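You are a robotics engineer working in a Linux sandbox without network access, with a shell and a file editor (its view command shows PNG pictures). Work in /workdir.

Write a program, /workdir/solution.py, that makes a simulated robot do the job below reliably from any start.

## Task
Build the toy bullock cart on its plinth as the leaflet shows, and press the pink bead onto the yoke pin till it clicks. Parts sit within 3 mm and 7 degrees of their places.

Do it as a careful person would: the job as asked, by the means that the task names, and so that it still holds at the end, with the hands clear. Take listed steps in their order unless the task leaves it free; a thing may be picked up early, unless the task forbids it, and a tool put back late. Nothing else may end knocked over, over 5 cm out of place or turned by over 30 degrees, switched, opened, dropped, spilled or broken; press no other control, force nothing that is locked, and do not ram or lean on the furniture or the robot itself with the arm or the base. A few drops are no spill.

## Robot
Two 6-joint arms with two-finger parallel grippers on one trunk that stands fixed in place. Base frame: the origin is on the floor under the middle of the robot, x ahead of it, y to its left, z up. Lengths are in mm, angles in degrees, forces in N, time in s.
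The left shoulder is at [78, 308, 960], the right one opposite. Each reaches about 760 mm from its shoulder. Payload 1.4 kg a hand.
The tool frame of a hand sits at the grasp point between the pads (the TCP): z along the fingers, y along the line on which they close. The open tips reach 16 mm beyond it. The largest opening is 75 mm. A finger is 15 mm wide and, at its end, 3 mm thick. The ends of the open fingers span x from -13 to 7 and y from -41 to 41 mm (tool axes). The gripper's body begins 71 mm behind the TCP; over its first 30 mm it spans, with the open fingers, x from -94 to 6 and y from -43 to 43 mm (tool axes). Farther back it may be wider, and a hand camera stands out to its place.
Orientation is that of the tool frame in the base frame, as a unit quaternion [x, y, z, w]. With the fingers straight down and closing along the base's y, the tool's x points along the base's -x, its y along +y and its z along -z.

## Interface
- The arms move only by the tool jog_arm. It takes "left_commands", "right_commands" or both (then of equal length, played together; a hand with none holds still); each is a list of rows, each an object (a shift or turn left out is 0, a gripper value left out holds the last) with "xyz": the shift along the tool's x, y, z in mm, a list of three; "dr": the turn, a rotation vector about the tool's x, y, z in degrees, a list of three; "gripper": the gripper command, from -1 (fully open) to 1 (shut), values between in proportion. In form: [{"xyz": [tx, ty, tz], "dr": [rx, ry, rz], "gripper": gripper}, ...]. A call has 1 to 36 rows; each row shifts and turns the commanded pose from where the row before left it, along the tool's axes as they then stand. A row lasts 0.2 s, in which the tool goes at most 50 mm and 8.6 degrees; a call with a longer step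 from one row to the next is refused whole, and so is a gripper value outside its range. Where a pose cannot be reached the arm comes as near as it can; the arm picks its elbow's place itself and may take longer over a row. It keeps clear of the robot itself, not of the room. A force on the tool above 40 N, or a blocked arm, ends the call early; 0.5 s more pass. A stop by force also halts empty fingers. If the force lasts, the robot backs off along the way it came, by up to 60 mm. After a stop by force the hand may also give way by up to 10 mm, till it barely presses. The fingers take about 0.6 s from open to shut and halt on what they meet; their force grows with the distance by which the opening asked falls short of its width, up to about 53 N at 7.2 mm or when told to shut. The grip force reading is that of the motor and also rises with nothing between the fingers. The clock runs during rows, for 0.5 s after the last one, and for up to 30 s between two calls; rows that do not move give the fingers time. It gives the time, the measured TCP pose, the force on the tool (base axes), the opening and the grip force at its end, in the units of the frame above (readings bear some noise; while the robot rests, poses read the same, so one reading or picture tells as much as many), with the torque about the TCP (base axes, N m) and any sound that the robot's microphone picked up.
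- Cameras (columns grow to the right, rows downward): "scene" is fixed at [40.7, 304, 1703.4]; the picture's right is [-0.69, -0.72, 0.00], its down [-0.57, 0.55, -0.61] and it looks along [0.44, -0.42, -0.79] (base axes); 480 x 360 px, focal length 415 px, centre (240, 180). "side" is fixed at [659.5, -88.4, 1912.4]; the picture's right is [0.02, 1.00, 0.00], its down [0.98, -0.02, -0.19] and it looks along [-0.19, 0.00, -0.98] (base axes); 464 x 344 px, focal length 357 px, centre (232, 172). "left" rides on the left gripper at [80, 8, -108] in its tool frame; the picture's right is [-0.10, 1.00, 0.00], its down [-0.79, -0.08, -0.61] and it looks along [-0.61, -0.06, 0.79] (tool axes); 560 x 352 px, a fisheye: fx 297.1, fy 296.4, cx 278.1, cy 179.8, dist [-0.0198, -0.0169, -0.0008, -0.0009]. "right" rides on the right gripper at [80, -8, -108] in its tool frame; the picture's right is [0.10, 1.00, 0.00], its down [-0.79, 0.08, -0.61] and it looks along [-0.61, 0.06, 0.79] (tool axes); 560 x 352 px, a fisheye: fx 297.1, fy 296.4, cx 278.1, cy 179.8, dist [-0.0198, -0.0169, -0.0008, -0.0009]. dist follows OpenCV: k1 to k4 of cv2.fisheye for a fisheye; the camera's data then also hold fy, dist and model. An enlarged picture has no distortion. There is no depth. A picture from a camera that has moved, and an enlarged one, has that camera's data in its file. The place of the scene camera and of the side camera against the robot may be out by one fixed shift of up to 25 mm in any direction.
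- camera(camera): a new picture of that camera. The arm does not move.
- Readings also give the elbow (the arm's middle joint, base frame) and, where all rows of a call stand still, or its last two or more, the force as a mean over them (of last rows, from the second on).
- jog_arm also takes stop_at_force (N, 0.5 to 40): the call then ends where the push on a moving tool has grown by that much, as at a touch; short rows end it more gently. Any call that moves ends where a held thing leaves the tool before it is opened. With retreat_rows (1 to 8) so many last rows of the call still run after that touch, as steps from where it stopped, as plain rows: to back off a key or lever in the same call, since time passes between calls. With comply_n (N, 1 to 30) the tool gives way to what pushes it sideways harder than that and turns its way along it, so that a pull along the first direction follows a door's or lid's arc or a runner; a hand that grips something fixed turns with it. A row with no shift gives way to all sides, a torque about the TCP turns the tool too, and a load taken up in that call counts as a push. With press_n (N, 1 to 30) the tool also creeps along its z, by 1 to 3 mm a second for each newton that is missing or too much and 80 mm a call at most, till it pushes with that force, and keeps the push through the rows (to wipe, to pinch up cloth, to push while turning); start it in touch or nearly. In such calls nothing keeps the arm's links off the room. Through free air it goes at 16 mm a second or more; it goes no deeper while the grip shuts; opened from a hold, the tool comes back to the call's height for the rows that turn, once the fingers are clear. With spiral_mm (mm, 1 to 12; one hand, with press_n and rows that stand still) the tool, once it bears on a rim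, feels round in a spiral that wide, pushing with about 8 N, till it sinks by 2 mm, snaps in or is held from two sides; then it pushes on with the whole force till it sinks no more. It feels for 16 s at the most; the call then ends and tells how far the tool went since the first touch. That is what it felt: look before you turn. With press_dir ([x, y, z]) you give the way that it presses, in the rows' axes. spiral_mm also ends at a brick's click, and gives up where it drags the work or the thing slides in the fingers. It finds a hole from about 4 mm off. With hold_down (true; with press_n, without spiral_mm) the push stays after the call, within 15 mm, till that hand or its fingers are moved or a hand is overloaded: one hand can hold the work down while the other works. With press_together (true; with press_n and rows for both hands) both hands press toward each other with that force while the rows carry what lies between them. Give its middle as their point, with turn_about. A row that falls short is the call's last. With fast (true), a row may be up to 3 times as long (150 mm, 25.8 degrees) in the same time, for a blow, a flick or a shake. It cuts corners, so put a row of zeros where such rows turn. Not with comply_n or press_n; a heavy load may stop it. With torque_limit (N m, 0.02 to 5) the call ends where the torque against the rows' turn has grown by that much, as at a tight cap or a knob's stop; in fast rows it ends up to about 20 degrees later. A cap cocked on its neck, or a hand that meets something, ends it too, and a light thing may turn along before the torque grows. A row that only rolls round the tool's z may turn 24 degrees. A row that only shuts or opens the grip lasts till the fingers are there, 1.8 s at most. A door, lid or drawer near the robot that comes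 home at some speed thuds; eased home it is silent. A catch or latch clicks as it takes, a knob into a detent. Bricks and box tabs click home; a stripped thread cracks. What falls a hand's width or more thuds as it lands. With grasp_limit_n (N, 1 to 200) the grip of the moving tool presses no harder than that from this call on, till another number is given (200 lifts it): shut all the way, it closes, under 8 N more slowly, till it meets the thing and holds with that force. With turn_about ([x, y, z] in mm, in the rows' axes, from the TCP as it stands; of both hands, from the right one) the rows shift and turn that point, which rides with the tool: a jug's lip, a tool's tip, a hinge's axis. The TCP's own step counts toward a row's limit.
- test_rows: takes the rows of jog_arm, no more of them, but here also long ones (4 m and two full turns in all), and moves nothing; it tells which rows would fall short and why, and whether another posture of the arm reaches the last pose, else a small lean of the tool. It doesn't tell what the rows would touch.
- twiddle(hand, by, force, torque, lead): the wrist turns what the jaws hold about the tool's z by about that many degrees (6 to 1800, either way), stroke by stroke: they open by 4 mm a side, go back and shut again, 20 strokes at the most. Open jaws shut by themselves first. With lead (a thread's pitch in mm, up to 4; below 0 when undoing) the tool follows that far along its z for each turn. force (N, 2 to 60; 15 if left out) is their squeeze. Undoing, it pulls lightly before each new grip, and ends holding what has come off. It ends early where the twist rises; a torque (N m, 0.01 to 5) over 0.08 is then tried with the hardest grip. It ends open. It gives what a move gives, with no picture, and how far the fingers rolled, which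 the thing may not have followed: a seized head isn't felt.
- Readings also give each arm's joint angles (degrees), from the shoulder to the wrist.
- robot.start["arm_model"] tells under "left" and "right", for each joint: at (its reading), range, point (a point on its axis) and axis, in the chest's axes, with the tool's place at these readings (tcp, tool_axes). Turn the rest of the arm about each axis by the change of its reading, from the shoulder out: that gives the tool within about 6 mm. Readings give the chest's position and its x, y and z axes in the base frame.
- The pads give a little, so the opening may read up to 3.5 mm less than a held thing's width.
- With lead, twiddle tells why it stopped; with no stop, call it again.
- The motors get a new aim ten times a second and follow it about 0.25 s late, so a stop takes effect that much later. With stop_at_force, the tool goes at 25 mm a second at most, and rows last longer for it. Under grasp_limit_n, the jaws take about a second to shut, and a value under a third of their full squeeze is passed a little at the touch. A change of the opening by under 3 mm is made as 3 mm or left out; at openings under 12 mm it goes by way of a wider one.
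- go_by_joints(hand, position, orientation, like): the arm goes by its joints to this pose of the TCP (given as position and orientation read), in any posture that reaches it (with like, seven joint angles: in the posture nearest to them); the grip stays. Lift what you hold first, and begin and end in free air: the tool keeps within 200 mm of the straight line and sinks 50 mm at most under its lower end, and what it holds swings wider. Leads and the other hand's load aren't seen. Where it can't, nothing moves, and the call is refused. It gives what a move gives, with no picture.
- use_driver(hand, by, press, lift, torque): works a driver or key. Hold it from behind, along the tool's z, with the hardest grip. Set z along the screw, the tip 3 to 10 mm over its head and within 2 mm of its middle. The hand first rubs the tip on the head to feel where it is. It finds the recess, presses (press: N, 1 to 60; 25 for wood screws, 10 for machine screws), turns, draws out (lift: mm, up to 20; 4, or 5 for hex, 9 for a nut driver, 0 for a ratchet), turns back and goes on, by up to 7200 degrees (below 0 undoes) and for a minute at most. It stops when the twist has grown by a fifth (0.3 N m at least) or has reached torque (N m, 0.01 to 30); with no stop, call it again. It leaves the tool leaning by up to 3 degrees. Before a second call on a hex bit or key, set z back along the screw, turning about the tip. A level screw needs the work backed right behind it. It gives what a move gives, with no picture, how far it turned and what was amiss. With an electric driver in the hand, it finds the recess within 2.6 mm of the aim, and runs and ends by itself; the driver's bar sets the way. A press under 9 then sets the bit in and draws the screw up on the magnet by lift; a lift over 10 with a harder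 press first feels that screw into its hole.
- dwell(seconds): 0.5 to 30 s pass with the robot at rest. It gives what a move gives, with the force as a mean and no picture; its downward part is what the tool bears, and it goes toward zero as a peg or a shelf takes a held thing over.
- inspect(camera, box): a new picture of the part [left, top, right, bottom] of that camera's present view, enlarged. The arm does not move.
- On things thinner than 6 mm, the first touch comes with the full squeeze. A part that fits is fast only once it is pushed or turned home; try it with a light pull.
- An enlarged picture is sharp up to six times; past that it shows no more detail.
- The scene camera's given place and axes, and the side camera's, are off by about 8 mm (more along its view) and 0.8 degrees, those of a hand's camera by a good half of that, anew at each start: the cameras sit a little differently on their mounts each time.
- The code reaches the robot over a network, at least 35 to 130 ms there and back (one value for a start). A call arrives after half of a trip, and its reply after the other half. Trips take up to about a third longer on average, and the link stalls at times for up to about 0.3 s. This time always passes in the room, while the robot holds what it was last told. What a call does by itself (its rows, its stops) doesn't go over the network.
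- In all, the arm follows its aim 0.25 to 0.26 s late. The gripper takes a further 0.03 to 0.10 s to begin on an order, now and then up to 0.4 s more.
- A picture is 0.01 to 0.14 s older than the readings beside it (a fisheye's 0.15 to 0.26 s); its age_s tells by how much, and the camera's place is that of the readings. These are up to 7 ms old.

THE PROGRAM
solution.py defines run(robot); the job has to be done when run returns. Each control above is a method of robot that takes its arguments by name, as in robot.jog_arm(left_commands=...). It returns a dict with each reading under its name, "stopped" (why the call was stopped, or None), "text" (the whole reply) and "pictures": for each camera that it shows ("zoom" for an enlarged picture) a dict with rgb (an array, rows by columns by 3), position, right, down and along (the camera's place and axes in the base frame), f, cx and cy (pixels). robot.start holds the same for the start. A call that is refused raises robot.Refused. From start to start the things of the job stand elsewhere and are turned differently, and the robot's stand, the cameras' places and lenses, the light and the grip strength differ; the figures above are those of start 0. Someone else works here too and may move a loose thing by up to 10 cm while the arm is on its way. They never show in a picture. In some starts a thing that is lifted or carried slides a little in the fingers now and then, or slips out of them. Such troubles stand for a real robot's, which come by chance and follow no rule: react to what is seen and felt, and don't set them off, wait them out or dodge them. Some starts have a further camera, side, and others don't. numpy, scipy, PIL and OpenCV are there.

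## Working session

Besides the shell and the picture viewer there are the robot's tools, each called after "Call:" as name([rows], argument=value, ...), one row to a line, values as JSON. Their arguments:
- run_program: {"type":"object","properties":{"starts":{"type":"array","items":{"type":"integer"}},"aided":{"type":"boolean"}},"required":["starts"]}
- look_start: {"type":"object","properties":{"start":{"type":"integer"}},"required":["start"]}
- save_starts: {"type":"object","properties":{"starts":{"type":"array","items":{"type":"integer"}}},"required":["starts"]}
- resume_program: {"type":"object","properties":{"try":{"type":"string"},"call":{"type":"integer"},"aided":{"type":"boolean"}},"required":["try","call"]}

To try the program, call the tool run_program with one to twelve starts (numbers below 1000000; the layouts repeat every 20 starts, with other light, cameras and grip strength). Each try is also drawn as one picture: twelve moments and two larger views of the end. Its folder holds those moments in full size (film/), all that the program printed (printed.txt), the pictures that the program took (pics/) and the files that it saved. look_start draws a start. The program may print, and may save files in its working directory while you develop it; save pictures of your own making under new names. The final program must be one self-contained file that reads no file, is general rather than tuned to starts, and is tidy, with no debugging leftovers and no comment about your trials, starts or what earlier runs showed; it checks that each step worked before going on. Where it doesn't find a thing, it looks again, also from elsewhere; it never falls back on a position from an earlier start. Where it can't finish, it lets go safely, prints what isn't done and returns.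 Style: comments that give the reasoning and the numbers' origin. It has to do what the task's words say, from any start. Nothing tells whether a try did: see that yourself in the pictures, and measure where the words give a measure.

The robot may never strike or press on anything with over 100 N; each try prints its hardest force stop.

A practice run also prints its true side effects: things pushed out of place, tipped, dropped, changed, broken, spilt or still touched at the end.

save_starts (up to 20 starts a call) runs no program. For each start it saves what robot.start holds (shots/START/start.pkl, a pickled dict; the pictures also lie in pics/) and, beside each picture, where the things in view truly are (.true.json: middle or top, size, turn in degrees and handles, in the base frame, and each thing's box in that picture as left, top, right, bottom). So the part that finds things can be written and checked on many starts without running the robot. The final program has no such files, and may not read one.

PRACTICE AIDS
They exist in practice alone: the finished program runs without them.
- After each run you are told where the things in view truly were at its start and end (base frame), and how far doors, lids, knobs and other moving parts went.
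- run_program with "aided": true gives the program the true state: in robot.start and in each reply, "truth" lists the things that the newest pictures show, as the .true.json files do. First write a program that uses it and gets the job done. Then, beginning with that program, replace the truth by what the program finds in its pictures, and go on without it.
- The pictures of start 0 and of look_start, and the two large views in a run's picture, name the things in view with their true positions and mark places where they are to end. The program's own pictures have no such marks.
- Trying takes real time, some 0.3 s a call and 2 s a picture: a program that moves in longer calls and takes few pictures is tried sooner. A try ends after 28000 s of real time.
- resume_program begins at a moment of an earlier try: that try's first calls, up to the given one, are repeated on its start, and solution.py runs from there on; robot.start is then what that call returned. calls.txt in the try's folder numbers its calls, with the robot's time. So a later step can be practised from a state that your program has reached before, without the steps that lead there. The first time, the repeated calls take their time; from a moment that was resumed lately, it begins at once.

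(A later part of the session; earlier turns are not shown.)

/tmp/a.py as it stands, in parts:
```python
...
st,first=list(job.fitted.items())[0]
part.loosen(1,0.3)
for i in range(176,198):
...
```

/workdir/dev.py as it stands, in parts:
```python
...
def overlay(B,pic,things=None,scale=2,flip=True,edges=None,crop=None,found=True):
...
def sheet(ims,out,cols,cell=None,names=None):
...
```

```bash
cd /workdir && sed -n 420,700p src/i_job.py
```

```text
            station, copy = route.put(hand)
            if station.depth:
                Fitting(self, hand, station, copy).run()
            else:
                self.put_down(hand, station, copy)
            if goals is None or (station in goals and not part.must_click):
                return station
        raise Trouble(f'the {part.name} got no nearer to its place')


# ---------------------------------------------------------------- the job

def leaflet_steps(world):
    """The parts in the leaflet's order, each with its places."""
    plinth, bed, sides = world.plinth, world.bed, (1, -1)

    def pair(x):
        return [(x, 0, 0), (-x, 0, 0)]

    def on_deck(xs, ys):
        return [Station(bed, shift(x, y, DECK), 9) for x in xs for y in ys]

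    def on_axle(side):
        """A wheel hangs so low that its rim would catch the plinth's side. So from there on it is held high,
        which rocks the bed by half of what its pegs allow. Askew by over 3 degrees it locks, so it is steered
        by two points of its axis."""
        local = along(side * Y, (0, side * (BOLSTER + HUB + 0.5), AXLE_Z))
        lane = Station(plinth, on_posts @ turn(X, side * 3 * DEG) @ local, 28, [-HUB * Z, 28 * Z])
        return Station(bed, local, 40, [-HUB * Z], 0.8, lane)

    stakes, on_posts = np.multiply(STAKE_Y, sides), shift(BED_X, 0, POST_TOP)
    return [('bullock', [Station(plinth, shift(POCKET_X, side * POCKET_Y, POCKET_FLOOR), SLAB - POCKET_FLOOR, pair(34), 0.7)
                         for side in sides]),
            ('bed', [Station(plinth, on_posts, 8.7, pair(PEG_X))]),
            ('wheel', [on_axle(side) for side in sides]),
            ('linchpin', [Station(bed, shift(0, side * PIN_Y, AXLE_Z + 4.87), 11) for side in sides]),
            ('driver', on_deck([RIDER_X], [0])),
            ('churn', on_deck([-RIDER_X], [0])),
            ('yellow stake', on_deck([0], stakes)),
            ('red stake', on_deck([STAKE_X, -STAKE_X], stakes)),
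            ('rail', [Station(bed, shift(0, y, DECK + STAKE_TOP), 12.2, pair(STAKE_X)) for y in stakes]),
            ('yoke', [Station(bed, shift(YOKE_X, 0, POLE_TOP) @ turn(Z, 90 * DEG), 16.6, pair(20))]),
            ('bead', [Station(bed, shift(YOKE_X, 0, 15), 10, [(0, 0, 0)])])]


class Job(Fitter):
    PATIENCE = 7        # tries at one step
    # While the second of each pair is in its place, the first can't have left its own.
    HELD_BY = {'bed': 'wheel', 'wheel': 'linchpin', 'yellow stake': 'rail', 'red stake': 'rail', 'yoke': 'bead'}

    def __init__(self, robot):
        super().__init__(robot)
        self.steps, self.plinth_ready, self.failures = leaflet_steps(self.world), False, collections.Counter()
        for name, stations in self.steps:
            for part in self.world.named(name):
                part.seats = [(station.base, station.local) for station in stations]

    def loose_parts(self):
        return [part for part in self.world.parts if part not in self.world.racked]

    def survey(self):
        world = self.world
        self.search([world.left_tray, world.right_tray, world.plinth] + self.loose_parts())
        for thing in [world.left_tray, world.right_tray] + self.loose_parts() + [world.plinth]:
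            self.locate(thing)

    def plinth_places(self):
        """The plinth's own pose, and others near the table's edge in which it is clear of the trays. Each has a cost:
        for the move, for tight room, and for loose parts that would have to be cleared away."""
        world, yaws = self.world, turn(Z, np.arange(-180, 180, 5) * DEG)
        x, y, k = (grid.ravel() for grid in np.meshgrid((0, 12, 25, 45), np.arange(-180, 240, 5), np.arange(len(yaws))))
        edge = world.table.shape.points[:, 0].min() + abs(yaws[k, 0, :2]) @ PLINTH_HALF
        poses = world.table.pose() @ shift(np.c_[edge + x, y, 0 * x]) @ yaws[k]
        rims = np.vstack([carry(thing.pose(), thing.shape.points[::3]) for thing in (world.left_tray, world.right_tray)])
        gaps = outside_cart(carry(inverse(poses), rims[abs(rims[:, 2] - TABLE_TOP - 8) < 4])).min(1)
        costs = 3 + 12 * np.exp(-gaps / 6)
        order = np.argsort(costs + x / 15)
        order = order[gaps[order] > 4]
        order = order[np.unique((k // 3 + 100 * (y // 30))[order], return_index=True)[1]]      # the best of each neighbourhood
        poses, costs = np.vstack([world.plinth.pose()[None], poses[order]]), np.r_[0, costs[order]]
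        for part in self.loose_parts():
            costs += 3 * (outside_cart(carry(inverse(poses) @ part.pose(), part.shape.extremes)).min(1) < 14)
        return poses, costs

    def choose_plinth_place(self):
        """The plinth is loose, and mostly stands where the arms reach it only at full stretch. This imagines the whole
        job done at each of its places, and returns the one where that is easiest; None if that is where it stands."""
        world, hands = self.world, self.hands
        places, costs = self.plinth_places()
        world.plinth_stops, real = places[1::len(places) // 40 + 1], world.remember()
        work = [(world.plinth, Station(None, world.plinth.pose()))] + [
            pair for name, stations in self.steps for pair in zip(world.named(name), stations)]
        picks = [Route(world, hands, part, [], 14).table(Station(None, part.pose(), 12), True).min(-1) for part, _ in work]
        bead, pin = work[-1]
        work, picks = work + [(bead, Station(pin.base, pin.local, upright=PRESSING))], picks + [np.zeros(picks[-1].shape)]
        world.scenery = [world.plinth]
        for (part, station), pick in zip(work, picks):
            route = Route(world, hands, part, [], 5)
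            tools, copies = (station.pose() @ route.grasps.tools).reshape(-1, 4, 4), route.grasps.tools.shape[1]
            tools, grasps = tools[tools[:, 2, 2] < 0.1], np.flatnonzero(tools[:, 2, 2] < 0.1) // copies
            crowding = route.room.crowding(tools, route.opening(route.grasps.widths[grasps], station), station.lift())
            moves, best = places @ inverse(world.plinth.pose()), np.full(len(places), 25.0)
            for hand, own in zip(hands, pick):
                # A loose part can be put down and taken anew in any other way.
                anew = np.inf if part in world.racked else Route.REGRASP + (3 if np.isfinite(own).any() else 12)
                totals = crowding + route.grasps.costs[grasps] / 2 + np.minimum(own[grasps], anew)
                order = np.argsort(totals)[:np.sum(totals < 25)]
                order = order[np.unique(np.round(3 * tools[order, :3, 1:3]), axis=0, return_index=True)[1]]     # one for each direction
                best = np.minimum(best, (totals[order] + awkwardness(hand, moves[:, None] @ tools[order], (
                    moves[:, :3, :3] @ station.lift())[:, None], station.upright)).min(1, initial=np.inf))
            best[0] *= part is not world.plinth
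            costs += best + best ** 2 / 20      # one hard step is worse than several that are a little awkward
            if part is not world.plinth:
                part.parent, part.local = station.base, station.local
                world.scenery.append(part)
        world.restore(real)
        log('plinth to', places[costs.argmin()][:3, 3].round(), (rotvec(places[costs.argmin()]) / DEG).round(), 'cost %.0f stay %.0f of %d' % (costs.min(), costs[0], len(costs)))
        return places[costs.argmin()] if costs.argmin() else None

    def place_plinth(self):
        world = self.world
        self.survey()
        place = self.choose_plinth_place()
        world.plinth_place = world.plinth.pose() if place is None else place
        for part in self.loose_parts():
            if outside_cart(carry(inverse(world.plinth_place) @ part.pose(), part.shape.extremes)).min() < 14:
                self.bring(part, None)
        if place is not None:
            self.bring(world.plinth, [Station(None, place)])
        self.plinth_ready = True

    def add_part(self, name, stations):
        free = [station for station in stations if station not in self.fitted]
        parts = [part for part in self.world.named(name) if part not in self.fitted.values()]
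        # What is in hand or half fitted comes first; of racked parts the nearest, which frees the way to the others.
        # After repeated failures another one has its turn.
        parts.sort(key=lambda part: (part.parent not in self.hands + [free[0].base], len(part.grips) // 3, part.middle()[0]))
        part = parts[0]
        self.locate(free[0].base)
        self.locate(part)
        there = [station for station in free if part.parent not in self.hands and station.holds(part)]
        station = there[0] if there else self.bring(part, free)
        part.hand_over(station.base)
        self.fitted[station] = part

    def audit(self):
        """Looks the cart over from near by. A part that two views fail to show in its place, and none does, counts as
        loose again. Returns whether there is no such part."""
        world, unsure, misses, sights = self.world, dict(self.fitted), collections.Counter(), []
        self.locate(world.plinth)
        while unsure and len(sights) < 5:
            parts = list(unsure.values())
            points = np.vstack([around(part.middle(), min(part.shape.reach, 60) + 20) for part in parts])
            camera = self.view(parts, points, (250, 320), 42, sights)
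            if camera is None:
                break
            self.shaken(camera.hand)
            for station, part in unsure.items():
                station.assume(part, 0.5, 1.5)
            support = self.look(camera, points, world.plinth, *parts).support
            if support.get(world.plinth, 1) < World.FAIR:
                world.plinth.checked = False
                self.locate(world.plinth)
                continue
            for station, part in list(unsure.items()):
                if support.get(part, 0) > part.good - 0.1 and station.holds(part):
                    del unsure[station]
                elif part in support:
                    log('   unsure', part.name, round(support[part], 2), station.miss(part).round(1).tolist(), round(station.tilt(part) / DEG))
                    misses[part] += 1
        self.unseen.clear()
        firm = {part.name for station, part in self.fitted.items() if station not in unsure}
        amiss = {station: part for station, part in unsure.items() if misses[part] > 1 and self.HELD_BY.get(part.name) not in firm}
        for station, part in amiss.items():
            log('TROUBLE', 'audit', part.name)
            part.checked = False
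            part.jolt(4)
            del self.fitted[station]
        return not amiss

    def free_hands(self, let_go):
        """Gets both hands into free air; a held part is put down if so wanted."""
        for hand in self.hands:
            if hand.held is not None:
                hand.withdraw(15 * Z)
                hand.held.jolt(1)
            elif Room(self.world).arm_gaps(hand, hand.joints[None], [hand.width])[0] < 8:
                hand.grip(np.clip(hand.width + 9, 13, OPEN))
                hand.withdraw(-BACK_OFF * hand.pose()[:3, 2])
        for hand in self.hands:
            if hand.held is not None and let_go:
                self.bring(hand.held, None)

    def next_step(self):
        if not self.plinth_ready:
            return 'plinth', self.place_plinth
        for name, stations in self.steps:
            if not all(station in self.fitted for station in stations):
                return name, lambda: self.add_part(name, stations)
        return 'check', self.audit

    def build(self):
        """Does the first step that isn't done, till the finished cart has passed its check. After a failure the cart
        is checked, too, and every second time the part is taken anew."""
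        failed = False
        while True:
            name, step = self.next_step()
            try:
                if failed:
                    failed = False
                    self.world.doubt_all()
                    self.free_hands(self.failures[name] % 2 == 0)
                    if self.fitted and not self.audit():
                        continue
                checkpoint(self)
                passed = step()
                if passed:
                    return
                if name == 'check':
                    raise Trouble('not all parts are seen in their places')
                self.failures[name] = max(0, self.failures[name] - 2)
                for station, part in self.fitted.items():
                    if not station.holds(part) or self.unseen[part] > 2:
                        raise Trouble(f'the {part.name} seems to have left its place')
            except (Trouble, ValueError) as trouble:        # the latter from a picture with next to nothing in it
                log('TROUBLE', trouble if isinstance(trouble, Trouble) else __import__('traceback').format_exc())
                self.failures[name], failed = self.failures[name] + 1, True
                if self.failures[name] >= self.PATIENCE:
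                    raise Trouble(trouble)

    def undone(self):
        return [name for name, stations in self.steps for station in stations if station not in self.fitted]

    def stand_clear(self):
        """Puts down what is held and takes both hands away. Where that fails, a hand lets go just above what lies under it."""
        for last_resort in (False, False, True):
            try:
                for hand in self.hands:
                    if last_resort and hand.held is not None:
                        points = carry(hand.held.pose(), hand.held.shape.extremes)
                        hand.withdraw((3 - (points[:, 2] - self.world.ground(points)).min()) * Z, GENTLY)
                        self.release(hand, None)
                self.free_hands(True)
                for hand in self.hands:
                    self.park(hand)
                return
            except (Trouble, ValueError):
                continue


def run(robot):
    job = Job(robot)
    try:
        job.build()
        print('The cart is built, and the bead has clicked.')
    except Trouble as trouble:
        print(f'Gave up, because {trouble}. Not done: {", ".join(job.undone()) or "the last check"}.')
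    job.stand_clear()


def log(*words):
    print(*words)


def checkpoint(job):
    pass
```

```bash
cd /workdir && cat src/e_world.py; cat /tmp/ld.py; cat build.py; cat dev.py
```

```text
# ---------------------------------------------------------------- the things of the job

class Kind:
    """A shape with the ways in which it comes to rest, each as its own direction that then points up (it may be put
    down in the first few, the steady ones), its number of equal positions about z, and where it can be pinched.
    The makeshift pinches are good only for bringing it to a better place. A wheel fits in any position,
    but is alike to the fingers only from spoke to spoke."""

    ROUND = 24

    def __init__(self, shape, rests, steady=1, folds=1, pinches=(), yaws=np.arange(0, 360, 15), flips=(0,), makeshifts=(),
                 spokes=ROUND):
        self.shape, self.pinches, self.makeshifts, self.grasps, self.round = shape, pinches, makeshifts, {}, folds == self.ROUND
        self.copies = np.vstack([turn(Z, np.arange(folds) * 2 * np.pi / folds) @ turn(X, flip * DEG) for flip in flips])
        self.alike = np.arange(len(self.copies)) % (self.ROUND // spokes) == 0
        rests = [inverse(along(up)) if abs(unit(up)[2]) < 1 else turn(X, np.arccos(up[2])) for up in rests]
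        turns = [turn(Z, DEG * yaws[:1 if self.round and abs(rest[2, 2]) > 0.999 else None]) @ rest for rest in rests]
        self.turns, self.steady_turns = np.vstack(turns), np.vstack([some[::2] for some in turns[:steady]])


def lying(degrees):
    """The upward direction of a turned part that lies with its top end raised by that angle."""
    return np.cos(degrees * DEG), 0, np.sin(degrees * DEG)


def pinches_round(axis, point, across, cost=0.0):
    """Pinches (point, line of closing, cost) all round a turned stretch."""
    return [(point, turn(axis, angle * DEG)[:3, :3] @ across, cost) for angle in range(0, 180, 15)]


BY_EDGES = 5     # the cost of such a pinch


def bar_pinches(places, height):
    """A bar is best held by two faces; if the arm can't reach so, two opposite edges will do."""
    return [((x, 0, height / 2), (0, np.cos(angle * DEG), np.sin(angle * DEG)), cost + BY_EDGES * (angle % 90 > 0)) for x, cost in places
            for angle in (0, 90, 12, -12, 22, -22, 32, -32)]


def make_kinds():
    askew, bar, endless, neck = np.arange(-18, 19, 6), [Z, Y, -Y], Kind.ROUND, unit((24.7, 0, 5.1))

    def turned(shape, rests, steady, *heights):
        """A part that lies close by a tray's side can only be taken aslant or, if it is short, by its ends."""
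        aslant = [((0, 0, heights[0][0]), (0, np.cos(angle * DEG), side * np.sin(angle * DEG)), BY_EDGES)
                  for side in (1, -1) for angle in (22, 45, 68)]
        by_ends = [(shape.middle * Z, way, BY_EDGES) for way in (Z, -Z) if shape.reach < 20]
        return Kind(shape, rests, steady, endless, [((0, 0, z), Y, cost) for z, cost in heights], makeshifts=aslant + by_ends)

    # Of a bullock that lies far off, the arm may reach only the upper edge of the base, and that only aslant.
    by_base = [((-2, 5.5 * side, 3.3), (0, side * np.sin(angle * DEG), np.cos(angle * DEG)), BY_EDGES + angle / 5)
               for side in (1, -1) for angle in (25, 38, 48, 56)]
    return {
        'leaflet': Kind(leaflet_shape(), [Z], yaws=askew),
        'left tray': Kind(left_tray_shape(), [Z], yaws=askew),
        'right tray': Kind(right_tray_shape(), [Z], yaws=askew),
        'plinth': Kind(plinth_shape(), [Z], 1, 1, pinches_round(Z, (BED_X + PEG_X, 0, 61), Y), np.arange(0, 360, 10)),
        'bullock': Kind(bullock_shape(), [Z, Y, -Y, (-0.79, 0, 0.62)], 3, 1,
                        [pinch for x in (-24, -12, -3, 8) for pinch in pinches_round(X, (x, 0, BACK), Y, -min(x + 12, 0) / 8)]
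                        + pinches_round(neck, (37, 0, 52.9), Y, 4)[::2] + [((x, y, 3.3), Z, 4) for x in (-2, 30) for y in (-6, 6)]
                        + [((x, y, 21), X if y else Y, 4) for x in (19.9, -24) for y in (-7, 0, 7)], makeshifts=by_base),
        'bed': Kind(bed_shape(), [(-0.09, 0, 1), Z, -Z], 1, 1, [((x, 0, DECK / 2), Y, 0) for x in (-20, 20)]
                    + [pinch for y in (-46, 46) for pinch in pinches_round(Y, (0, y, AXLE_Z), X, 3)]),
        # A wheel is held by the faces of its rim; one that lies flat, by a spoke.
        'wheel': Kind(wheel_shape(), [lying(80), lying(-80), X], 2, endless,
                      [(carry(turn(Z, angle * DEG), 37 * X), Z, 0) for angle in (0, 15, 30)]
                      + [(radius * X, Y, 4) for radius in (19, 22, 25)], flips=(0, 180), spokes=8),
        'linchpin': turned(linchpin_shape(), [lying(0), Z, -Z, lying(22)], 1, (9, 0)),
        'driver': turned(driver_shape(), [lying(0), Z, -Z], 1, (57.5, 0.3), (31, 0), (9, 0.5)),
        'churn': turned(churn_shape(), [lying(-8), Z, -Z, lying(28)], 1, (42.5, 0), (14.5, 0.3)),
        'red stake': turned(stake_shape('red'), [lying(0), Z], 1, (34, 0), (22, 0.2)),
        'yellow stake': turned(stake_shape('yellow'), [lying(0), Z], 1, (34, 0), (22, 0.2)),
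        'rail': Kind(rail_shape(), bar, 3, 2, bar_pinches([(0, 0), (10, 0.3), (30, 1)], 8)),
        'yoke': Kind(yoke_shape(), bar, 3, 2, bar_pinches([(0, 0.5), (13, 0), (42, 1)], 6.7)),
        'bead': turned(bead_shape(), [lying(0), Z, lying(78), -Z], 3, (9.5, 0)),
    }


class Thing(Node):
    def __init__(self, world, name):
        self.kind = world.kinds[name]
        super().__init__(world, name, self.kind.shape)
        self.homes = []         # (tray, pose on it): where such a part is kept
        self.seats = []         # (base, pose on it): where it belongs
        self.checked = True     # false while its pose is only a guess from afar
        self.support = 0.0      # the share of its edges that showed when it was last found
        self.large = self.shape.reach > 140         # plinth, trays and leaflet, which can only stand flat on the table
        self.good = world.GOOD - 0.08 * (name in ('bullock', 'plinth', 'bed'))      # many of their edges are faint
        self.grips = []         # (hand, grasp): how it has been taken so far
        self.must_click = name == 'bead'        # till the click has been heard

    def jolt(self, size):
        """Allows for a push: what lies loose slides and turns; what is held or fitted may tilt, too."""
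        if self.parent is None:
            level = 0.03 if self.large else 0.4
            self.loosen(size * np.array([level, level, 1]) * 150 / (60 + self.shape.reach), size * np.array([2.5, 2.5, level]))
        else:
            self.loosen(2.5 * size, 1.2 * size)


class World(Belief):
    """All things on the table, and how they are found in pictures."""

    def __init__(self):
        super().__init__()
        self.kinds, self.hands = make_kinds(), []
        self.table = Node(self, 'table')
        self.leaflet, self.left_tray, self.right_tray, self.plinth = (
            Thing(self, name) for name in ('leaflet', 'left tray', 'right tray', 'plinth'))

        left, right, across = self.left_tray, self.right_tray, turn(Z, -90 * DEG)
        self.parts = []
        for name, tray, pose in (
                [('bed', left, shift(BED_AT) @ across)]
                + [('wheel', left, shift(place) @ along(X)) for place in WHEELS_AT]
                + [('red stake' if 0 < k < 5 else 'yellow stake', right, shift(place)) for k, place in enumerate(STAKES_AT)]
                + [('rail', right, shift(place) @ across) for place in RAILS_AT] + [('yoke', right, shift(YOKE_AT) @ across)]):
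            self.parts.append(Thing(self, name))
            self.parts[-1].homes = [(tray, pose)]
            self.parts[-1].put(tray, pose, 1.5, np.array([1.2, 1.2, 0.4]))
        self.bed, self.racked = self.parts[0], list(self.parts)
        self.plinth_place, self.plinth_stops = np.eye(4), []        # where it is to stand, and where it may on the way
        for name, tray, holes in (('bullock', None, []), ('bullock', None, []), ('driver', right, RIGHT_HOLES),
                                  ('churn', right, RIGHT_HOLES), ('bead', None, []), ('linchpin', left, LEFT_HOLES),
                                  ('linchpin', left, LEFT_HOLES)):
            self.parts.append(Thing(self, name))
            self.parts[-1].homes = [(tray, shift(*hole, 0)) for hole in holes]

    def named(self, name):
        return [part for part in self.parts if part.name == name]

    def doubt_all(self):
        """A failure may come from a wrong belief, so the next pictures get more weight against all that could mislead."""
        for hand in self.hands:
            self.spread[hand.slots, hand.slots] += np.diag(np.r_[hand.LASTING / 2, hand.WANDERING / 2] ** 2)
        for thing in self.leaflet, self.left_tray, self.right_tray, self.plinth:
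            thing.jolt(1.5)

    def hide(self, thing):
        self.scenery = [other for other in self.scenery if not other.rides_on(thing)]

    def lose(self, thing):
        """A thing that isn't where it was believed to be has no place till it is found again."""
        self.hide(thing)
        thing.hand_over(None)
        thing.checked = False

    def ground(self, points, without=()):
        """The height of what lies under the points: table, tray, plinth or bed."""
        height = np.full(points.shape[:-1], float(TABLE_TOP))
        for slab, half, top in ((self.left_tray, TRAY_HALF, 0), (self.right_tray, TRAY_HALF, 0), (self.plinth, PLINTH_HALF, SLAB),
                                (self.bed, DECK_HALF, DECK)):
            if slab in self.scenery and slab not in without and (slab is not self.bed or slab.parent is not None):
                height[np.all(abs(carry(inverse(slab.pose()), points)[..., :2]) < half, -1)] = slab.pose()[2, 3] + top
        return height

    def settle(self, shape, poses):
        """The poses, raised or lowered till the shape just touches the ground."""
        points = carry(poses, shape.extremes)
        ground = TABLE_TOP if shape.reach > 140 else self.ground(points)
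        return shift((ground - points[..., 2]).max(-1)[..., None] * Z) @ poses

    def overhang(self, thing):
        """How far a loose thing's middle lies beyond all that it could rest on. From one side, a turned part looks
        much the same whether it leans toward the camera or away; only a pose that it can keep is likely."""
        points = carry(thing.pose(), thing.shape.points)
        heights = np.maximum(points[:, 2] - self.ground(points), 0)
        feet = points[heights < heights.min() + 1.5 + 0.15 * thing.shape.reach] - thing.middle()
        return max(0, -(feet[:, :2] @ unit(SPREAD_OUT[::9, :2]).T).max(0).min()) * (thing.parent is None)

    def on_table(self, points, margins):
        """Whether the points lie over the table, at least that far from its near edge and from its sides."""
        low, high = self.table.shape.points.min(0)[:2] + margins, self.table.shape.points.max(0)[:2] - margins
        points = carry(inverse(self.table.pose()), points)[..., :2]
        return np.all((points > low) & (points < high), -1)

    def see_table(self, pictures):
        """Takes the rectangle round all large blue patches before the robot for the table; its near edge sets the direction."""
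        points = []
        for picture in pictures:
            hue = opponent(picture.reduced(2).rgb)[..., 1:]
            blue = cv2.morphologyEx(np.uint8(np.all((hue < (-0.05, -0.07)) & (hue > -0.5), -1)), cv2.MORPH_OPEN, np.ones((5, 5)))
            _, labels, sizes, _ = cv2.connectedComponentsWithStats(blue)
            for label in np.flatnonzero(sizes[1:, 4] > 0.02 * blue.size):
                patch = picture.level_points(2 * np.argwhere(labels == label + 1)[:, ::-1] + 0.5, TABLE_TOP)
                if np.mean(np.all(abs(patch[:, :2] - (600, 0)) < (250, 500), 1)) > 0.1:
                    points.append(patch)
        points = np.vstack(points)
        points = points[(abs(points[:, 0] - 550) < 350) & (abs(points[:, 1]) < 900)]
        poses = shift(0, -50, TABLE_TOP) @ turn(Z, np.arange(-10, 10, 0.5) * DEG)
        points = carry(inverse(poses), points[ConvexHull(points[:, :2]).vertices])
        best = np.argmax(points[..., 0].min(1))
        (near, right, _), left = points[best].min(0), points[best, :, 1].max()
        self.table.shape = Shape([box('table', (near, near + 900), (right, left), (-1, 0))], 50, 100)
        self.place(self.table, None, poses[best], 0, 0)

    def place(self, thing, parent, local, degrees, mm):
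        """Enters a thing as found there, with the parts that are racked on it or fitted to it."""
        thing.put(parent, local, degrees, mm)
        self.hide(thing)
        self.scenery += [thing] + [part for part in self.parts if part is not thing and part.rides_on(thing)]

    def try_out(self, thing, odds, parent, local):
        """Enters a thing at a guessed pose and fits it to the picture. Returns the share of its edges found."""
        picture = odds.picture
        if parent is not None:
            self.place(thing, parent, local, 2, np.array([0.5, 0.5, 0.3]))
        elif thing.large:
            self.place(thing, None, local, np.array([0.1, 0.1, 8]), np.array([40, 40, 0.1]))
        else:
            # Near the edge of a tray it may well lean on that edge.
            uneven = np.ptp(self.ground(thing.shape.reach * SPREAD_OUT + carry(local, thing.shape.middle))) > 0
            self.place(thing, None, local, np.array([14, 14, 20] if uneven else [4, 4, 20]), np.array([25, 25, 5 if uneven else 1.2]))
        group = [other for other in self.scenery if other.rides_on(thing)]
        pixels = thing.shape.reach * picture.focal / picture.project(thing.middle())[1]
        moved = np.zeros(len(self.spread))
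        for size in [size for size in (4, 2) if pixels > 25 * size]:
            moved = self.fit(picture.reduced(size), group, self.spread, moved, [(4, 3, 2.5, 2), (2.5, 2, 1.5)], 150)[0]
        _, self.spread, edges = self.fit(picture, group, self.spread, moved, [(3, 2.5, 2), (2, 1.5, 1.2)], 250)
        return sum(e.support * e.worth.sum() for e in edges) / (sum(e.worth.sum() for e in edges) + 2)

    def find(self, thing, all_odds, allowed, believed=()):
        """Seeks a thing in these pictures, at the allowed points, and enters it if it is there."""
        shape, guesses = thing.shape, []
        for odds in all_odds:
            for seed in odds.seeds(shape, allowed, 2 if thing.large else 5):
                guesses += [(score, odds, None, pose) for score, pose in odds.best_poses(
                    shape, thing.kind.turns, seed, lambda poses: self.settle(shape, poses), 3)]
            for base, local in [*thing.homes, *thing.seats, *believed]:
                pose = local if base is None else base.pose() @ local
                if (base is None or base in self.scenery) and allowed(carry(pose, shape.middle)):
                    guesses.append((1.2 * odds.score(shape, pose[None], 1)[0], odds, base, local))
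        before, best, least = self.remember(), (0, None), 0.12 * np.median([shape.face(way)[2] for way in (50, 100, 150)])
        for score, odds, parent, local in sorted(guesses, key=lambda guess: -guess[0])[:5 if thing.large else 15]:
            if 0.55 * score > best[0]:      # else it could hardly win
                thing.support = support = self.try_out(thing, odds, parent, local)
                merit = odds.score(shape, thing.pose()[None], 0.5)[0] * support ** 3
                DEBUG.append((thing.name, score, support, merit, thing.middle()))
                if support > self.FAIR + 0.05 and merit > least and self.on_table(thing.middle(), (-5, 20)):
                    # Of two poses that fit alike, the one in a rack or seat is the likelier.
                    merit *= max(0.4, 1 - self.overhang(thing) / 8) if parent is None else 1.3
                    if merit > best[0]:
                        best = merit, self.remember()
                self.restore(before)
        if best[0] > 0:
            self.restore(best[1])
            for odds in all_odds:
                odds.add([other for other in self.scenery if other.rides_on(thing)])
        return best[0] > 0


DEBUG = []
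import sys,os; sys.path.insert(0,'/workdir')
import dev,hook,pickle,numpy as np,time,cv2
ns=dev.load(); globals().update(ns)
np.set_printoptions(suppress=True,linewidth=200,precision=2,legacy='1.25')
class R:
    class Refused(Exception): pass
def ck(run,n): return hook.load(ns,R(),'/workdir/runs/%s/ck/%04d.pkl'%(run,n))
def replies(run):
    f=open('/workdir/runs/%s/replies.pkl'%run,'rb'); out=[]
    try:
        while True: out.append(pickle.load(f))
    except Exception: return out
def after(run,c,upto):
    rob=hook.Replay(run,upto)
    for _ in range(c): pickle.load(rob.f)
    rob.n=c; job=hook.load(ns,rob,'/workdir/runs/%s/ck/%04d.pkl'%(run,c)); ns['log']=lambda *w:None
    try: job.build()
    except EOFError as e: print('  end',e)
    return job
def nearest(job,hand,without=None,n=3,joints=None):
    room=Room(job.world,without); q=hand.joints if joints is None else joints
    c,r=job.balls(hand,q[None],hand.width); g=np.array([room.gaps(c[:,k:k+1],r[k:k+1])[0] for k in range(len(HAND_BALLS)+6)])
    for k in np.argsort(g)[:n]: print('   ball',HAND_BALLS[k].round() if k<len(HAND_BALLS) else 'arm%d'%(k-len(HAND_BALLS)),'at',c[0,k].round(),'gap %.1f'%g[k])
import sys,dev
tail=open(sys.argv[1]).read() if len(sys.argv)>1 else ''
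open('/workdir/solution.py','w').write(dev.source()+tail)
"""dev loader: concatenates src/*.py (tunable numbers marked with ~) into one namespace"""
import re,glob,pickle,json,os,numpy as np,cv2
NUM=re.compile(r'~(-?\d+\.\d+)')
def source(upto='z'):
    return ''.join(NUM.sub(r'\1',open(f).read()) for f in sorted(glob.glob('/workdir/src/*.py')) if os.path.basename(f)[0]<=upto)
def load(upto='z'):
    open('/tmp/sol_%s.py'%upto,'w').write(source(upto))
    ns={}; exec(compile(source(upto),'/tmp/sol_%s.py'%upto,'exec'),ns); return ns
def pk(f): return pickle.load(open(f if f.endswith('.pkl') else f+'.pkl','rb'))
def truth(s):
    th={}
    for f in glob.glob(f'/workdir/shots/{s%20}/pics/*.true.json'):
        for t in json.load(open(f))['things']: th[(t['name'],tuple(t['centre']))]=t
    return list(th.values())
def overlay(B,pic,things=None,scale=2,flip=True,edges=None,crop=None,found=True):
    im=cv2.resize(np.clip(getattr(pic,'raw',pic.rgb),0,255).astype(np.uint8),None,fx=scale,fy=scale,interpolation=cv2.INTER_CUBIC)
    if edges is None: edges=B.edges(pic,things or B.scenery,1500)
    for e in edges:
        tr=np.ones(len(e))
        if found and len(e):
            e.measure(); e.evidence(np.zeros(6),1.2); tr=e.trust
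        for p,t in zip(e.pixels,tr):
            cv2.circle(im,tuple(int(v) for v in ((p+.5)*scale-.5)*16),int(16*max(0.7,scale*.5)),(0,255,255) if t>.5 else (255,0,255),-1,cv2.LINE_AA,4)
    if crop is not None:
        p=np.vstack([e.pixels for e in edges if e.thing in crop] or [np.array([[0,0],[50,50]])])*scale; lo=np.maximum(p.min(0)-20,0).astype(int); hi=(p.max(0)+20).astype(int); im=im[lo[1]:hi[1],lo[0]:hi[0]]
    return np.ascontiguousarray(im[::-1,::-1]) if flip else im
def sheet(ims,out,cols,cell=None,names=None):
    if cell: ims=[cv2.resize(i,None,fx=cell/max(i.shape[:2]),fy=cell/max(i.shape[:2]),interpolation=cv2.INTER_AREA) for i in ims]
    w=max(i.shape[1] for i in ims);h=max(i.shape[0] for i in ims);R=(len(ims)+cols-1)//cols
    T=np.zeros((h*R,w*cols,3),np.uint8)
    for k,i in enumerate(ims):
        y,x=k//cols*h,k%cols*w; T[y:y+i.shape[0],x:x+i.shape[1]]=i
        if names: cv2.putText(T,str(names[k]),(x+3,y+14),0,.5,(0,0,0),3); cv2.putText(T,str(names[k]),(x+3,y+14),0,.5,(255,255,0),1)
    cv2.imwrite('/workdir/v/'+out+'.png',T[...,::-1])
```

```bash
cd /workdir && cat >> /tmp/a.py <<'EOF'
        if i in (176,177,178,179,186,196): ims.append(dev.overlay(W,p,edges=p.edges,scale=2)); names.append(i)
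dev.sheet(ims,'t',3,640,names)
EOF
sed -i 's/^part.loosen(1,0.3)/part.loosen(1,0.3); ims=[]; names=[]/' /tmp/a.py; time python /tmp/a.py; ls -d src*
```

```text
  end 
176 right 1 plinth 0.56 held 0.78 first 0.82 [407.15 -86.45 740.13] first tilt 12.7 [1.04 5.61 1.67] False [-4.07  2.21 21.05]
178 left 3 plinth 0.54 held 0.57 first 0.47 [410.48 -77.   740.13] first tilt 13.9 [0.86 4.64 2.92] False [ 6.04 -5.69 22.8 ]
183 right 1 plinth 0.70 held 0.77 first 0.75 [408.22 -80.41 740.13] first tilt 13.7 [1.   4.25 3.98] False [-1.2   7.66 14.35]
184 left 1 plinth 0.60 held 0.59 first 0.51 [407.55 -82.27 740.13] first tilt 14.5 [0.85 1.66 2.8 ] False [-0.58  3.52 15.78]
186 left 0 plinth 0.51 held 0.64 first 0.66 [406.73 -82.8  740.11] first tilt 15.6 [3.72 0.43 0.96] False [ 0.88  3.27 15.48]
189 right 0 plinth 0.19 held 0.67 first 0.78 [409.1  -85.47 740.1 ] first tilt 15.4 [3.88 0.51 1.06] False [2.75 1.48 4.93]
190 left 1 plinth 0.52 held 0.59 first 0.67 [409.29 -84.62 740.09] first tilt 15.6 [4.05 0.64 1.17] False [3.62 1.53 5.12]
192 right 1 plinth 0.68 held 0.74 first 0.79 [407.45 -86.24 740.09] first tilt 14.6 [0.89 4.72 1.71] False [ 0.22  2.91 -3.22]
193 left 1 plinth 0.55 held 0.59 first 0.69 [407.74 -86.11 740.08] first tilt 16.5 [0.31 1.16 1.87] False [ 1.37  0.08 -1.52]
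196 right 0 plinth 0.71 held 0.83 first 0.16 [407.78 -85.52 740.08] first tilt 0.4 [-0.14 -0.25 -0.24] True [-0.42 -0.34 -0.67]
197 left 1 plinth 0.56 held 0.64 first 0.17 [407.82 -85.69 740.07] first tilt 1.7 [-1.27 -1.3  -5.02] False [-0.74 -0.65 -1.22]
src
src_023
src_025
src_027
src_028
src_031
src_032
real	0m19.885s
user	0m31.613s
sys	0m0.496s
```

```bash
cd /workdir && cat src/c_sight.py
```

```text
# ---------------------------------------------------------------- belief: where things are, and how sure that is

class Node:
    """A frame that hangs on a parent frame. Its uncertain numbers are a slice of the belief's state."""

    def __init__(self, belief, name, shape=None, size=6):
        self.belief, self.name, self.shape = belief, name, shape
        self.parent, self.local = None, np.eye(4)
        self.slots = slice(len(belief.spread), len(belief.spread) + size)
        belief.spread = np.pad(belief.spread, (0, size))
        belief.nodes.append(self)

    def pose(self):
        return self.local if self.parent is None else self.parent.pose() @ self.local

    def middle(self):
        return carry(self.pose(), self.shape.middle)

    def rides_on(self, other):
        return self is other or (self.parent is not None and self.parent.rides_on(other))

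    def motion(self):
        """How each number of the state turns and shifts this frame (about the base frame's origin)."""
        motion = np.zeros((6, len(self.belief.spread))) if self.parent is None else self.parent.motion()
        if self.slots.stop > self.slots.start:
            motion[:, self.slots] += adjoint(self.pose())
        return motion

    def correct(self, step):
        self.local = self.local @ small_pose(step)

    def put(self, parent, local, degrees, mm):
        """Forgets all that was known: the frame now stands at that pose on the parent, give or take so much."""
        self.parent, self.local = parent, local
        self.belief.spread[self.slots], self.belief.spread[:, self.slots] = 0, 0
        self.loosen(degrees, mm)

    def loosen(self, degrees, mm, about=None):
        """Allows for a chance turn and shift: one figure each, or three along the parent's axes."""
        if about is None:
            about = np.zeros(3) if self.shape is None else self.shape.middle
        axes = adjoint(frame(self.local[:3, :3].T, about)) * np.r_[np.ones(3) * degrees * DEG, np.ones(3) * mm]
        self.belief.spread[self.slots, self.slots] += axes @ axes.T

    def hand_over(self, parent):
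        """Hangs the frame on another parent where it stands; what is known of its pose is kept."""
        pose, change = self.pose(), np.eye(len(self.belief.spread))
        motion = self.motion() - (0 if parent is None else parent.motion())
        change[self.slots] = adjoint(inverse(pose)) @ motion
        self.belief.spread = change @ self.belief.spread @ change.T
        self.parent, self.local = parent, pose if parent is None else inverse(parent.pose()) @ pose

    def motion_against(self, other, point):
        """As motion, but relative to another frame and about a point."""
        return adjoint(shift(-point)) @ (self.motion() - (0 if other is None else other.motion()))

    def doubt(self, other, point):
        """The covariance of one of its points relative to another frame."""
        motion = self.motion_against(other, point)[3:]
        return motion @ self.belief.spread @ motion.T


def opponent(colours):
    """Logarithmic brightness, red against green and yellow against blue. Differences ignore a colour cast."""
    return np.log(colours + 12) @ np.array([[1 / 3, 1, 0.5], [1 / 3, -1, 0.5], [1 / 3, 0, -1]], np.float32)


PAINT_TABLE = np.array(list(PAINTS.values()), np.float32)
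PAINT_COLOUR = opponent(PAINT_TABLE[:, :3])


class View:
    """The geometry of an enlarged picture, taken or only planned; those have no distortion."""

    def __init__(self, camera, focal, centre, size):
        self.camera, self.focal, self.centre, self.size = camera, focal, np.array(centre), np.array(size)

    def project(self, points):
        """Pixels and depths of points."""
        seen = carry(inverse(self.camera.pose()), points)
        return seen[..., :2] / np.maximum(seen[..., 2:], 1) * self.focal + self.centre, seen[..., 2]

    def rays(self, pixels):
        return unit(np.c_[(pixels - self.centre) / self.focal, np.ones(len(pixels))]) @ self.camera.pose()[:3, :3].T

    def level_points(self, pixels, height):
        """Where the rays through these pixels come down to that height."""
        eye, rays = self.camera.pose()[:3, 3], self.rays(pixels)
        return eye + rays * (height - eye[2]) / np.minimum(rays[:, 2:], -0.05)

    def holds(self, pixels, margin=0):
        return np.all((pixels >= margin) & (pixels <= self.size - 1 - margin), -1)

    def may_show(self, thing):
        pixel, depth = self.project(thing.middle())
        reach = thing.shape.reach
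        return depth > -reach and (depth < 1.5 * reach or self.holds(pixel, -1.5 * self.focal * reach / depth))


class Picture(View):
    def __init__(self, data, camera, blur=0.8):
        super().__init__(camera, data['f'], (data['cx'] - 0.5, data['cy'] - 0.5), data['rgb'].shape[1::-1])
        self.rgb, self.smaller = cv2.GaussianBlur(data['rgb'].astype(np.float32), (0, 0), blur), {1: self}
        # Most of a picture is plain, so the median change of colour is its grain.
        self.grain = max(1.2, np.median(np.linalg.norm(self.rgb[::5, 2::3] - self.rgb[::5, :-2:3], axis=-1)) ** 0.6 * 1.25)

    def reduced(self, size):
        if size not in self.smaller:
            small = cv2.resize(self.rgb, None, fx=1 / size, fy=1 / size, interpolation=cv2.INTER_AREA)
            cx, cy = (self.centre + 0.5) / size
            self.smaller[size] = Picture({'rgb': small, 'f': self.focal / size, 'cx': cx, 'cy': cy}, self.camera, 0.5)
        return self.smaller[size]


def sample(image, pixels):
    pixels = pixels.astype(np.float32)
    return cv2.remap(image, pixels[..., 0], pixels[..., 1], cv2.INTER_LINEAR, borderMode=cv2.BORDER_REPLICATE)


class Edges:
    """The edge points of one thing that should show in a picture, with the paints on their two sides."""

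    REACH = 9       # pixels searched on either side

    def __init__(self, picture, thing, stage, number, count):
        self.picture, self.thing, self.middle = picture, thing, thing.middle()
        pose, camera = thing.pose(), picture.camera.pose()
        eye = camera[:3, 3]
        points, tangents, shows, lengths = thing.shape.outline(carry(inverse(pose), eye))
        index = np.flatnonzero(shows)
        points = carry(pose, points[index])
        pixels, depths = picture.project(points)
        runs = picture.project(points + 0.1 * tangents[index] @ pose[:3, :3].T)[0] - pixels
        lengths = 10 * np.linalg.norm(runs, axis=1) * lengths[index] * (picture.holds(pixels, 4) & (depths > 30))
        keep = thing.shape.lots[index] < lengths / max(3, lengths.sum() / count)
        index, points, pixels, depths = index[keep], points[keep], pixels[keep], depths[keep]
        normals = unit(runs[keep][:, ::-1] * [1, -1])

        # One ray through each point tells whether it is hidden, one on either side what lies there.
        hits = stage.cast(picture.rays(np.vstack([pixels, pixels - 1.3 * normals, pixels + 1.3 * normals])))
        distance, owner, paint, facing = (hit.reshape(3, len(points), *hit.shape[1:]) for hit in hits)
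        behind = distance - np.linalg.norm(points - eye, axis=1)
        slack = 1 + 8 * depths / picture.focal
        own = (owner[1:] == number) & (abs(behind[1:]) < 2.5 * slack)
        differs = (paint[1] != paint[2]) | (dot(facing[1], facing[2]) < np.cos(28 * DEG)) | (own[0] != own[1])
        keep = (behind[0] > -0.6) & own.any(0) & differs & np.all(own | (behind[1:] > -slack), 0)
        self.index, self.points, self.pixels, self.normals = index[keep], points[keep], pixels[keep], normals[keep]
        self.paints, self.scale = paint[1:, keep], picture.focal / depths[keep]
        self.outward = (own[0] * 1.0 - own[1])[keep]

        # How each point moves in the picture, and along its normal, as the thing turns about its middle and shifts.
        slope = np.dstack([np.tile(np.eye(2), (len(self), 1, 1)), (picture.centre - self.pixels) / picture.focal])
        slope = slope * self.scale[:, None, None] @ camera[:3, :3].T
        self.flow = np.dstack([np.cross((self.points - self.middle)[:, None], slope), slope])
        self.rows = (self.normals[..., None] * self.flow).sum(1)
        self.jump = PAINT_COLOUR[self.paints[1]] - PAINT_COLOUR[self.paints[0]]
        self.vary = np.sqrt((PAINT_TABLE[self.paints, 3:] ** 2).sum(0))
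        self.plain = (self.paints[0] == self.paints[1])      # a mere crease may not show at all
        self.vary[self.plain] = 0.5, 0.15
        self.worth = np.where(self.plain, 0.25, 1.0)

    def __len__(self):
        return len(self.points)

    def likeness(self, jumps):
        """From 0 to 1: how like the expected edge these changes of colour are (points, candidates, 3)."""
        hue, expected = jumps[..., 1:], self.jump[:, None, 1:]
        # Glare and shade wash hues out, so a good part of the expected change of hue is enough.
        share = np.clip(dot(hue, expected) / (dot(expected, expected) + 1e-6), 0.45, 1.1)
        miss = hue - share[..., None] * expected
        odd = dot(miss, miss) / self.vary[:, 1:] ** 2 + ((jumps[..., 0] - 0.8 * self.jump[:, :1]) / self.vary[:, :1]) ** 2
        strength = jumps[..., 0] ** 2 + 2 * dot(hue, hue)
        faint = 0.004 + 0.03 * (self.jump[:, :1] ** 2 + 2 * dot(expected, expected)) * (self.paints.min(0) > 0)[:, None]
        return strength / (strength + faint) / (1 + odd / 6) ** 3

    def measure(self):
        """Finds, along each normal, the places where the colour changes fastest."""
        offsets = np.arange(-self.REACH - 2, self.REACH + 3)
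        line = self.pixels[:, None] + offsets[:, None] * self.normals[:, None]
        sideways = (self.normals[:, ::-1] * [1.2, -1.2])[:, None]
        colours = sum(sample(self.picture.rgb, line + k * sideways) for k in (-1, 0, 1)) / 3
        # Glare turns any paint white; where it lies on both sides, no edge can show.
        glare = colours[:, [self.REACH - 1, self.REACH + 5]].min(-1) > 185
        self.vary[glare.any(1)] = 1, 0.5
        self.worth[glare.all(1)] = 0.1
        change = colours[:, 2:] - colours[:, :-2]
        grey = change.mean(-1, keepdims=True)
        change = np.linalg.norm(grey + 1.5 * (change - grey), axis=-1)
        before, here, after = change[:, :-2], change[:, 1:-1], change[:, 2:]
        peak = (here > before) & (here >= after) & self.picture.holds(line[:, 2:-2], 2)
        self.places = offsets[2:-2] + peak * 0.5 * (after - before) / np.maximum(2 * here - before - after, 1e-6)
        colours = opponent(colours)
        self.weights = peak * self.likeness(colours[:, 4:] - colours[:, :-4]) / (1 + (4 * self.picture.grain / (here + 0.01)) ** 4)

    def evidence(self, move, blur):
        """What the edges found near the places expected after that move say, as information matrix and vector."""
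        miss = self.places - (self.rows @ move)[:, None]
        chances = self.weights * np.exp(-0.5 * (miss / blur) ** 2)
        total = chances.sum(1)
        self.trust = total / (total + 0.08)
        self.support = self.trust @ self.worth / self.worth.sum()
        return self.weigh(self.trust, dot(chances, self.places) / (total + 1e-9), blur)

    def weigh(self, trust, offsets, blur):
        # The model's own faults don't average out, so many points count for no more than forty.
        weights = trust * np.sqrt(self.worth) / (0.25 * blur ** 2 + (0.12 * self.scale) ** 2) * min(1, 40 / len(self))
        # Blur makes an outline half a pixel too fat or thin, and a model's size is known to 0.7 % only;
        # neither must be taken for nearness.
        rows = np.c_[self.rows, 0.5 * self.outward, 0.007 * dot(self.normals, self.pixels - self.pixels.mean(0))]
        matrix, vector = rows.T * weights @ rows, rows.T * weights @ offsets
        tie = matrix[:6, 6:] @ np.linalg.inv(matrix[6:, 6:] + np.eye(2))
        matrix, vector = matrix[:6, :6] - tie @ matrix[6:, :6], vector[:6] - tie @ vector[6:]
        # Nor does any outline tell a pose better than to 0.1 mm, and 0.25 mm at its ends.
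        seen = self.points.mean(0)
        faults = adjoint(shift(seen - self.middle)) * np.repeat([0.25 / np.linalg.norm(self.points - seen, axis=1).max(), 0.1], 3)
        damp = np.linalg.inv(np.eye(6) + matrix @ faults @ faults.T)
        return damp @ matrix, damp @ vector

    def agreement(self, colours, moves, step):
        """How much of the outline meets edges in a blurred picture, for each set of moves (points, sets, 2)."""
        pixels, across = self.pixels[:, None] + moves, (0.7 * step + 1) * self.normals[:, None]
        scores = self.likeness(sample(colours, pixels + across) - sample(colours, pixels - across))
        return self.worth @ np.where(self.picture.holds(pixels), scores, 0.15)


class Belief:
    """One Kalman filter over the poses of all things, hands and cameras, fed with the edges in pictures."""

    GOOD, FAIR = 0.62, 0.4      # outlines that fit have 0.6 to 0.9 of their edges found, false ones mostly under 0.35

    def __init__(self):
        self.nodes, self.spread = [], np.zeros((0, 0))
        self.scenery = []       # all that has a shape and a known place

    def correct(self, step):
        for node in self.nodes:
            if step[node.slots].any():
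                node.correct(step[node.slots])

    def remember(self):
        return [(node, dict(vars(node))) for node in self.nodes], self.spread.copy(), list(self.scenery)

    def restore(self, memory):
        for node, state in memory[0]:
            vars(node).update(state)
        self.spread, self.scenery = memory[1].copy(), list(memory[2])

    def edges(self, picture, things, count):
        shown = [thing for thing in self.scenery if picture.may_show(thing)]
        if not shown:
            return []
        stage = Stage([(thing.shape, thing.pose()) for thing in shown], picture.camera.pose()[:3, 3])
        edges = [Edges(picture, thing, stage, shown.index(thing), count) for thing in things if thing in shown]
        return [e for e in edges if e.worth.sum() >= 8]

    def foresee(self, view, things):
        """Narrows the belief as a picture would in which the usual share of edges is found."""
        for e in self.edges(view, things, 80):
            motion, matrix = e.thing.motion_against(view.camera, e.middle), e.weigh(0.6, np.zeros(len(e)), 1.2)[0]
            reach = self.spread @ motion.T
            self.spread = self.spread - reach @ np.linalg.solve(np.eye(6) + matrix @ motion @ reach, matrix) @ reach.T

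    def track(self, picture, things):
        """Corrects the belief by a picture. Returns the edges of each thing that should show."""
        moved = self.rough_fit(picture, things)
        moved, self.spread, edges = self.fit(picture, things, self.spread, moved,
                                             [(3.5, 3, 2.5, 2), (2.5, 1.8, 1.4), (1.5, 1.2, 1.2)], 450)
        return edges

    def fit(self, picture, things, spread, moved, rounds, count):
        """An iterated Kalman update, begun that far from the prior. Each round finds the edges anew and then
        narrows down on them. Returns the whole step made in the state, the new covariance and the edges."""
        for blurs in rounds:
            edges = self.edges(picture, things, count)
            if not edges:
                self.correct(-moved)
                return 0 * moved, spread, []
            for e in edges:
                e.measure()
            motion = np.vstack([e.thing.motion_against(picture.camera, e.middle) for e in edges])
            reach = spread @ motion.T
            doubt, start, move = motion @ reach, -motion @ moved, np.zeros(len(motion))
            for blur in blurs:
                matrix, vector = np.zeros_like(doubt), np.zeros_like(move)
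                for k, e in enumerate(edges):
                    own = slice(6 * k, 6 * k + 6)
                    evidence = e.evidence(move[own], blur)
                    if e.support > self.FAIR - 0.05 * blur:
                        matrix[own, own], vector[own] = evidence
                gain = np.linalg.inv(np.eye(len(move)) + matrix @ doubt)
                pull = gain @ (vector - matrix @ start)
                move = start + doubt @ pull
            self.correct(reach @ pull - moved)
            moved = reach @ pull
        spread = spread - reach @ gain @ matrix @ reach.T
        return moved, (spread + spread.T) / 2, edges

    def rough_fit(self, picture, things):
        """Brings the outlines to within a few pixels. Returns the step made in the state.

        Each thing in turn, the plainest first, is slid over the picture as far as its doubt allows, with all
        that would have to move along. The best few places are tried out in a reduced picture."""
        moved, spread, done = np.zeros(len(self.spread)), self.spread, set()
        edges = self.edges(picture, things, 100)
        while any(e.thing not in done for e in edges):
            leader = max((e for e in edges if e.thing not in done), key=lambda e: e.worth.sum() * np.ptp(e.pixels, axis=0).min())
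            done.add(leader.thing)
            motions = {e: e.thing.motion_against(picture.camera, e.middle) for e in edges}
            slide = leader.flow.mean(0) @ motions[leader]
            doubt = slide @ spread @ slide.T
            rows = leader.rows @ motions[leader]
            scatter = np.sqrt(np.quantile(dot(rows @ spread, rows), 0.8))
            if scatter < 2.5:
                continue
            radius = min(3.5 * np.sqrt(np.linalg.eigvalsh(doubt)[-1]) + 3, 250)
            step = np.clip(radius / 11, 1.5, max(1.5, np.ptp(leader.pixels, axis=0).max() / 20, radius / 25))
            shifts = step * (np.argwhere(np.ones((2 * int(radius / step) + 1,) * 2)) - int(radius / step))
            doubt += np.eye(2) * (step / 2) ** 2
            far = dot(shifts @ np.linalg.inv(doubt), shifts)
            shifts, far = shifts[far < 14], far[far < 14]
            states = spread @ slide.T @ np.linalg.inv(doubt)
            group = []
            for e in edges:
                own = e.flow.mean(0) @ motions[e]
                if e is leader or np.trace(own @ states @ doubt @ (own @ states).T) > 0.75 * np.trace(own @ spread @ own.T):
                    group.append(e)
            colours = opponent(cv2.GaussianBlur(picture.rgb, (0, 0), 0.45 * step))
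            scores = sum(e.agreement(colours, np.swapaxes(e.flow @ (motions[e] @ states) @ shifts.T, 1, 2), step) for e in group)
            scores = scores / sum(e.worth.sum() for e in group) - 0.003 * far
            usual, top, tries = np.median(scores), scores.max(), []
            sizes = [size for size in (4, 2) if scatter > 3 * size and np.ptp(leader.pixels, axis=0).max() > 25 * size] + [1]
            group = [e.thing for e in group]
            while len(tries) < 3 and scores.max() >= top - 0.35 * (top - usual):
                best = np.argmax(scores)
                scores[np.linalg.norm(shifts - shifts[best], axis=1) < 3.5 * step] = -1
                tried = states @ shifts[best]
                self.correct(tried)
                for size in sizes:
                    tried, after, found = self.fit(picture.reduced(size), group, spread, tried, [(4, 3, 2.5, 2, 1.5)], 120)
                support = sum(e.support * e.worth.sum() for e in found) / (sum(e.worth.sum() for e in found) + 3)
                tries.append((support - 0.003 * far[best], tried, after))
                self.correct(-tried)
                if support > self.GOOD:
                    break
            support, tried, after = max(tries, key=lambda one: one[0])
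            if support > self.FAIR:
                self.correct(tried)
                moved, spread = moved + tried, after
                edges = self.edges(picture, things, 100)
        return moved
```

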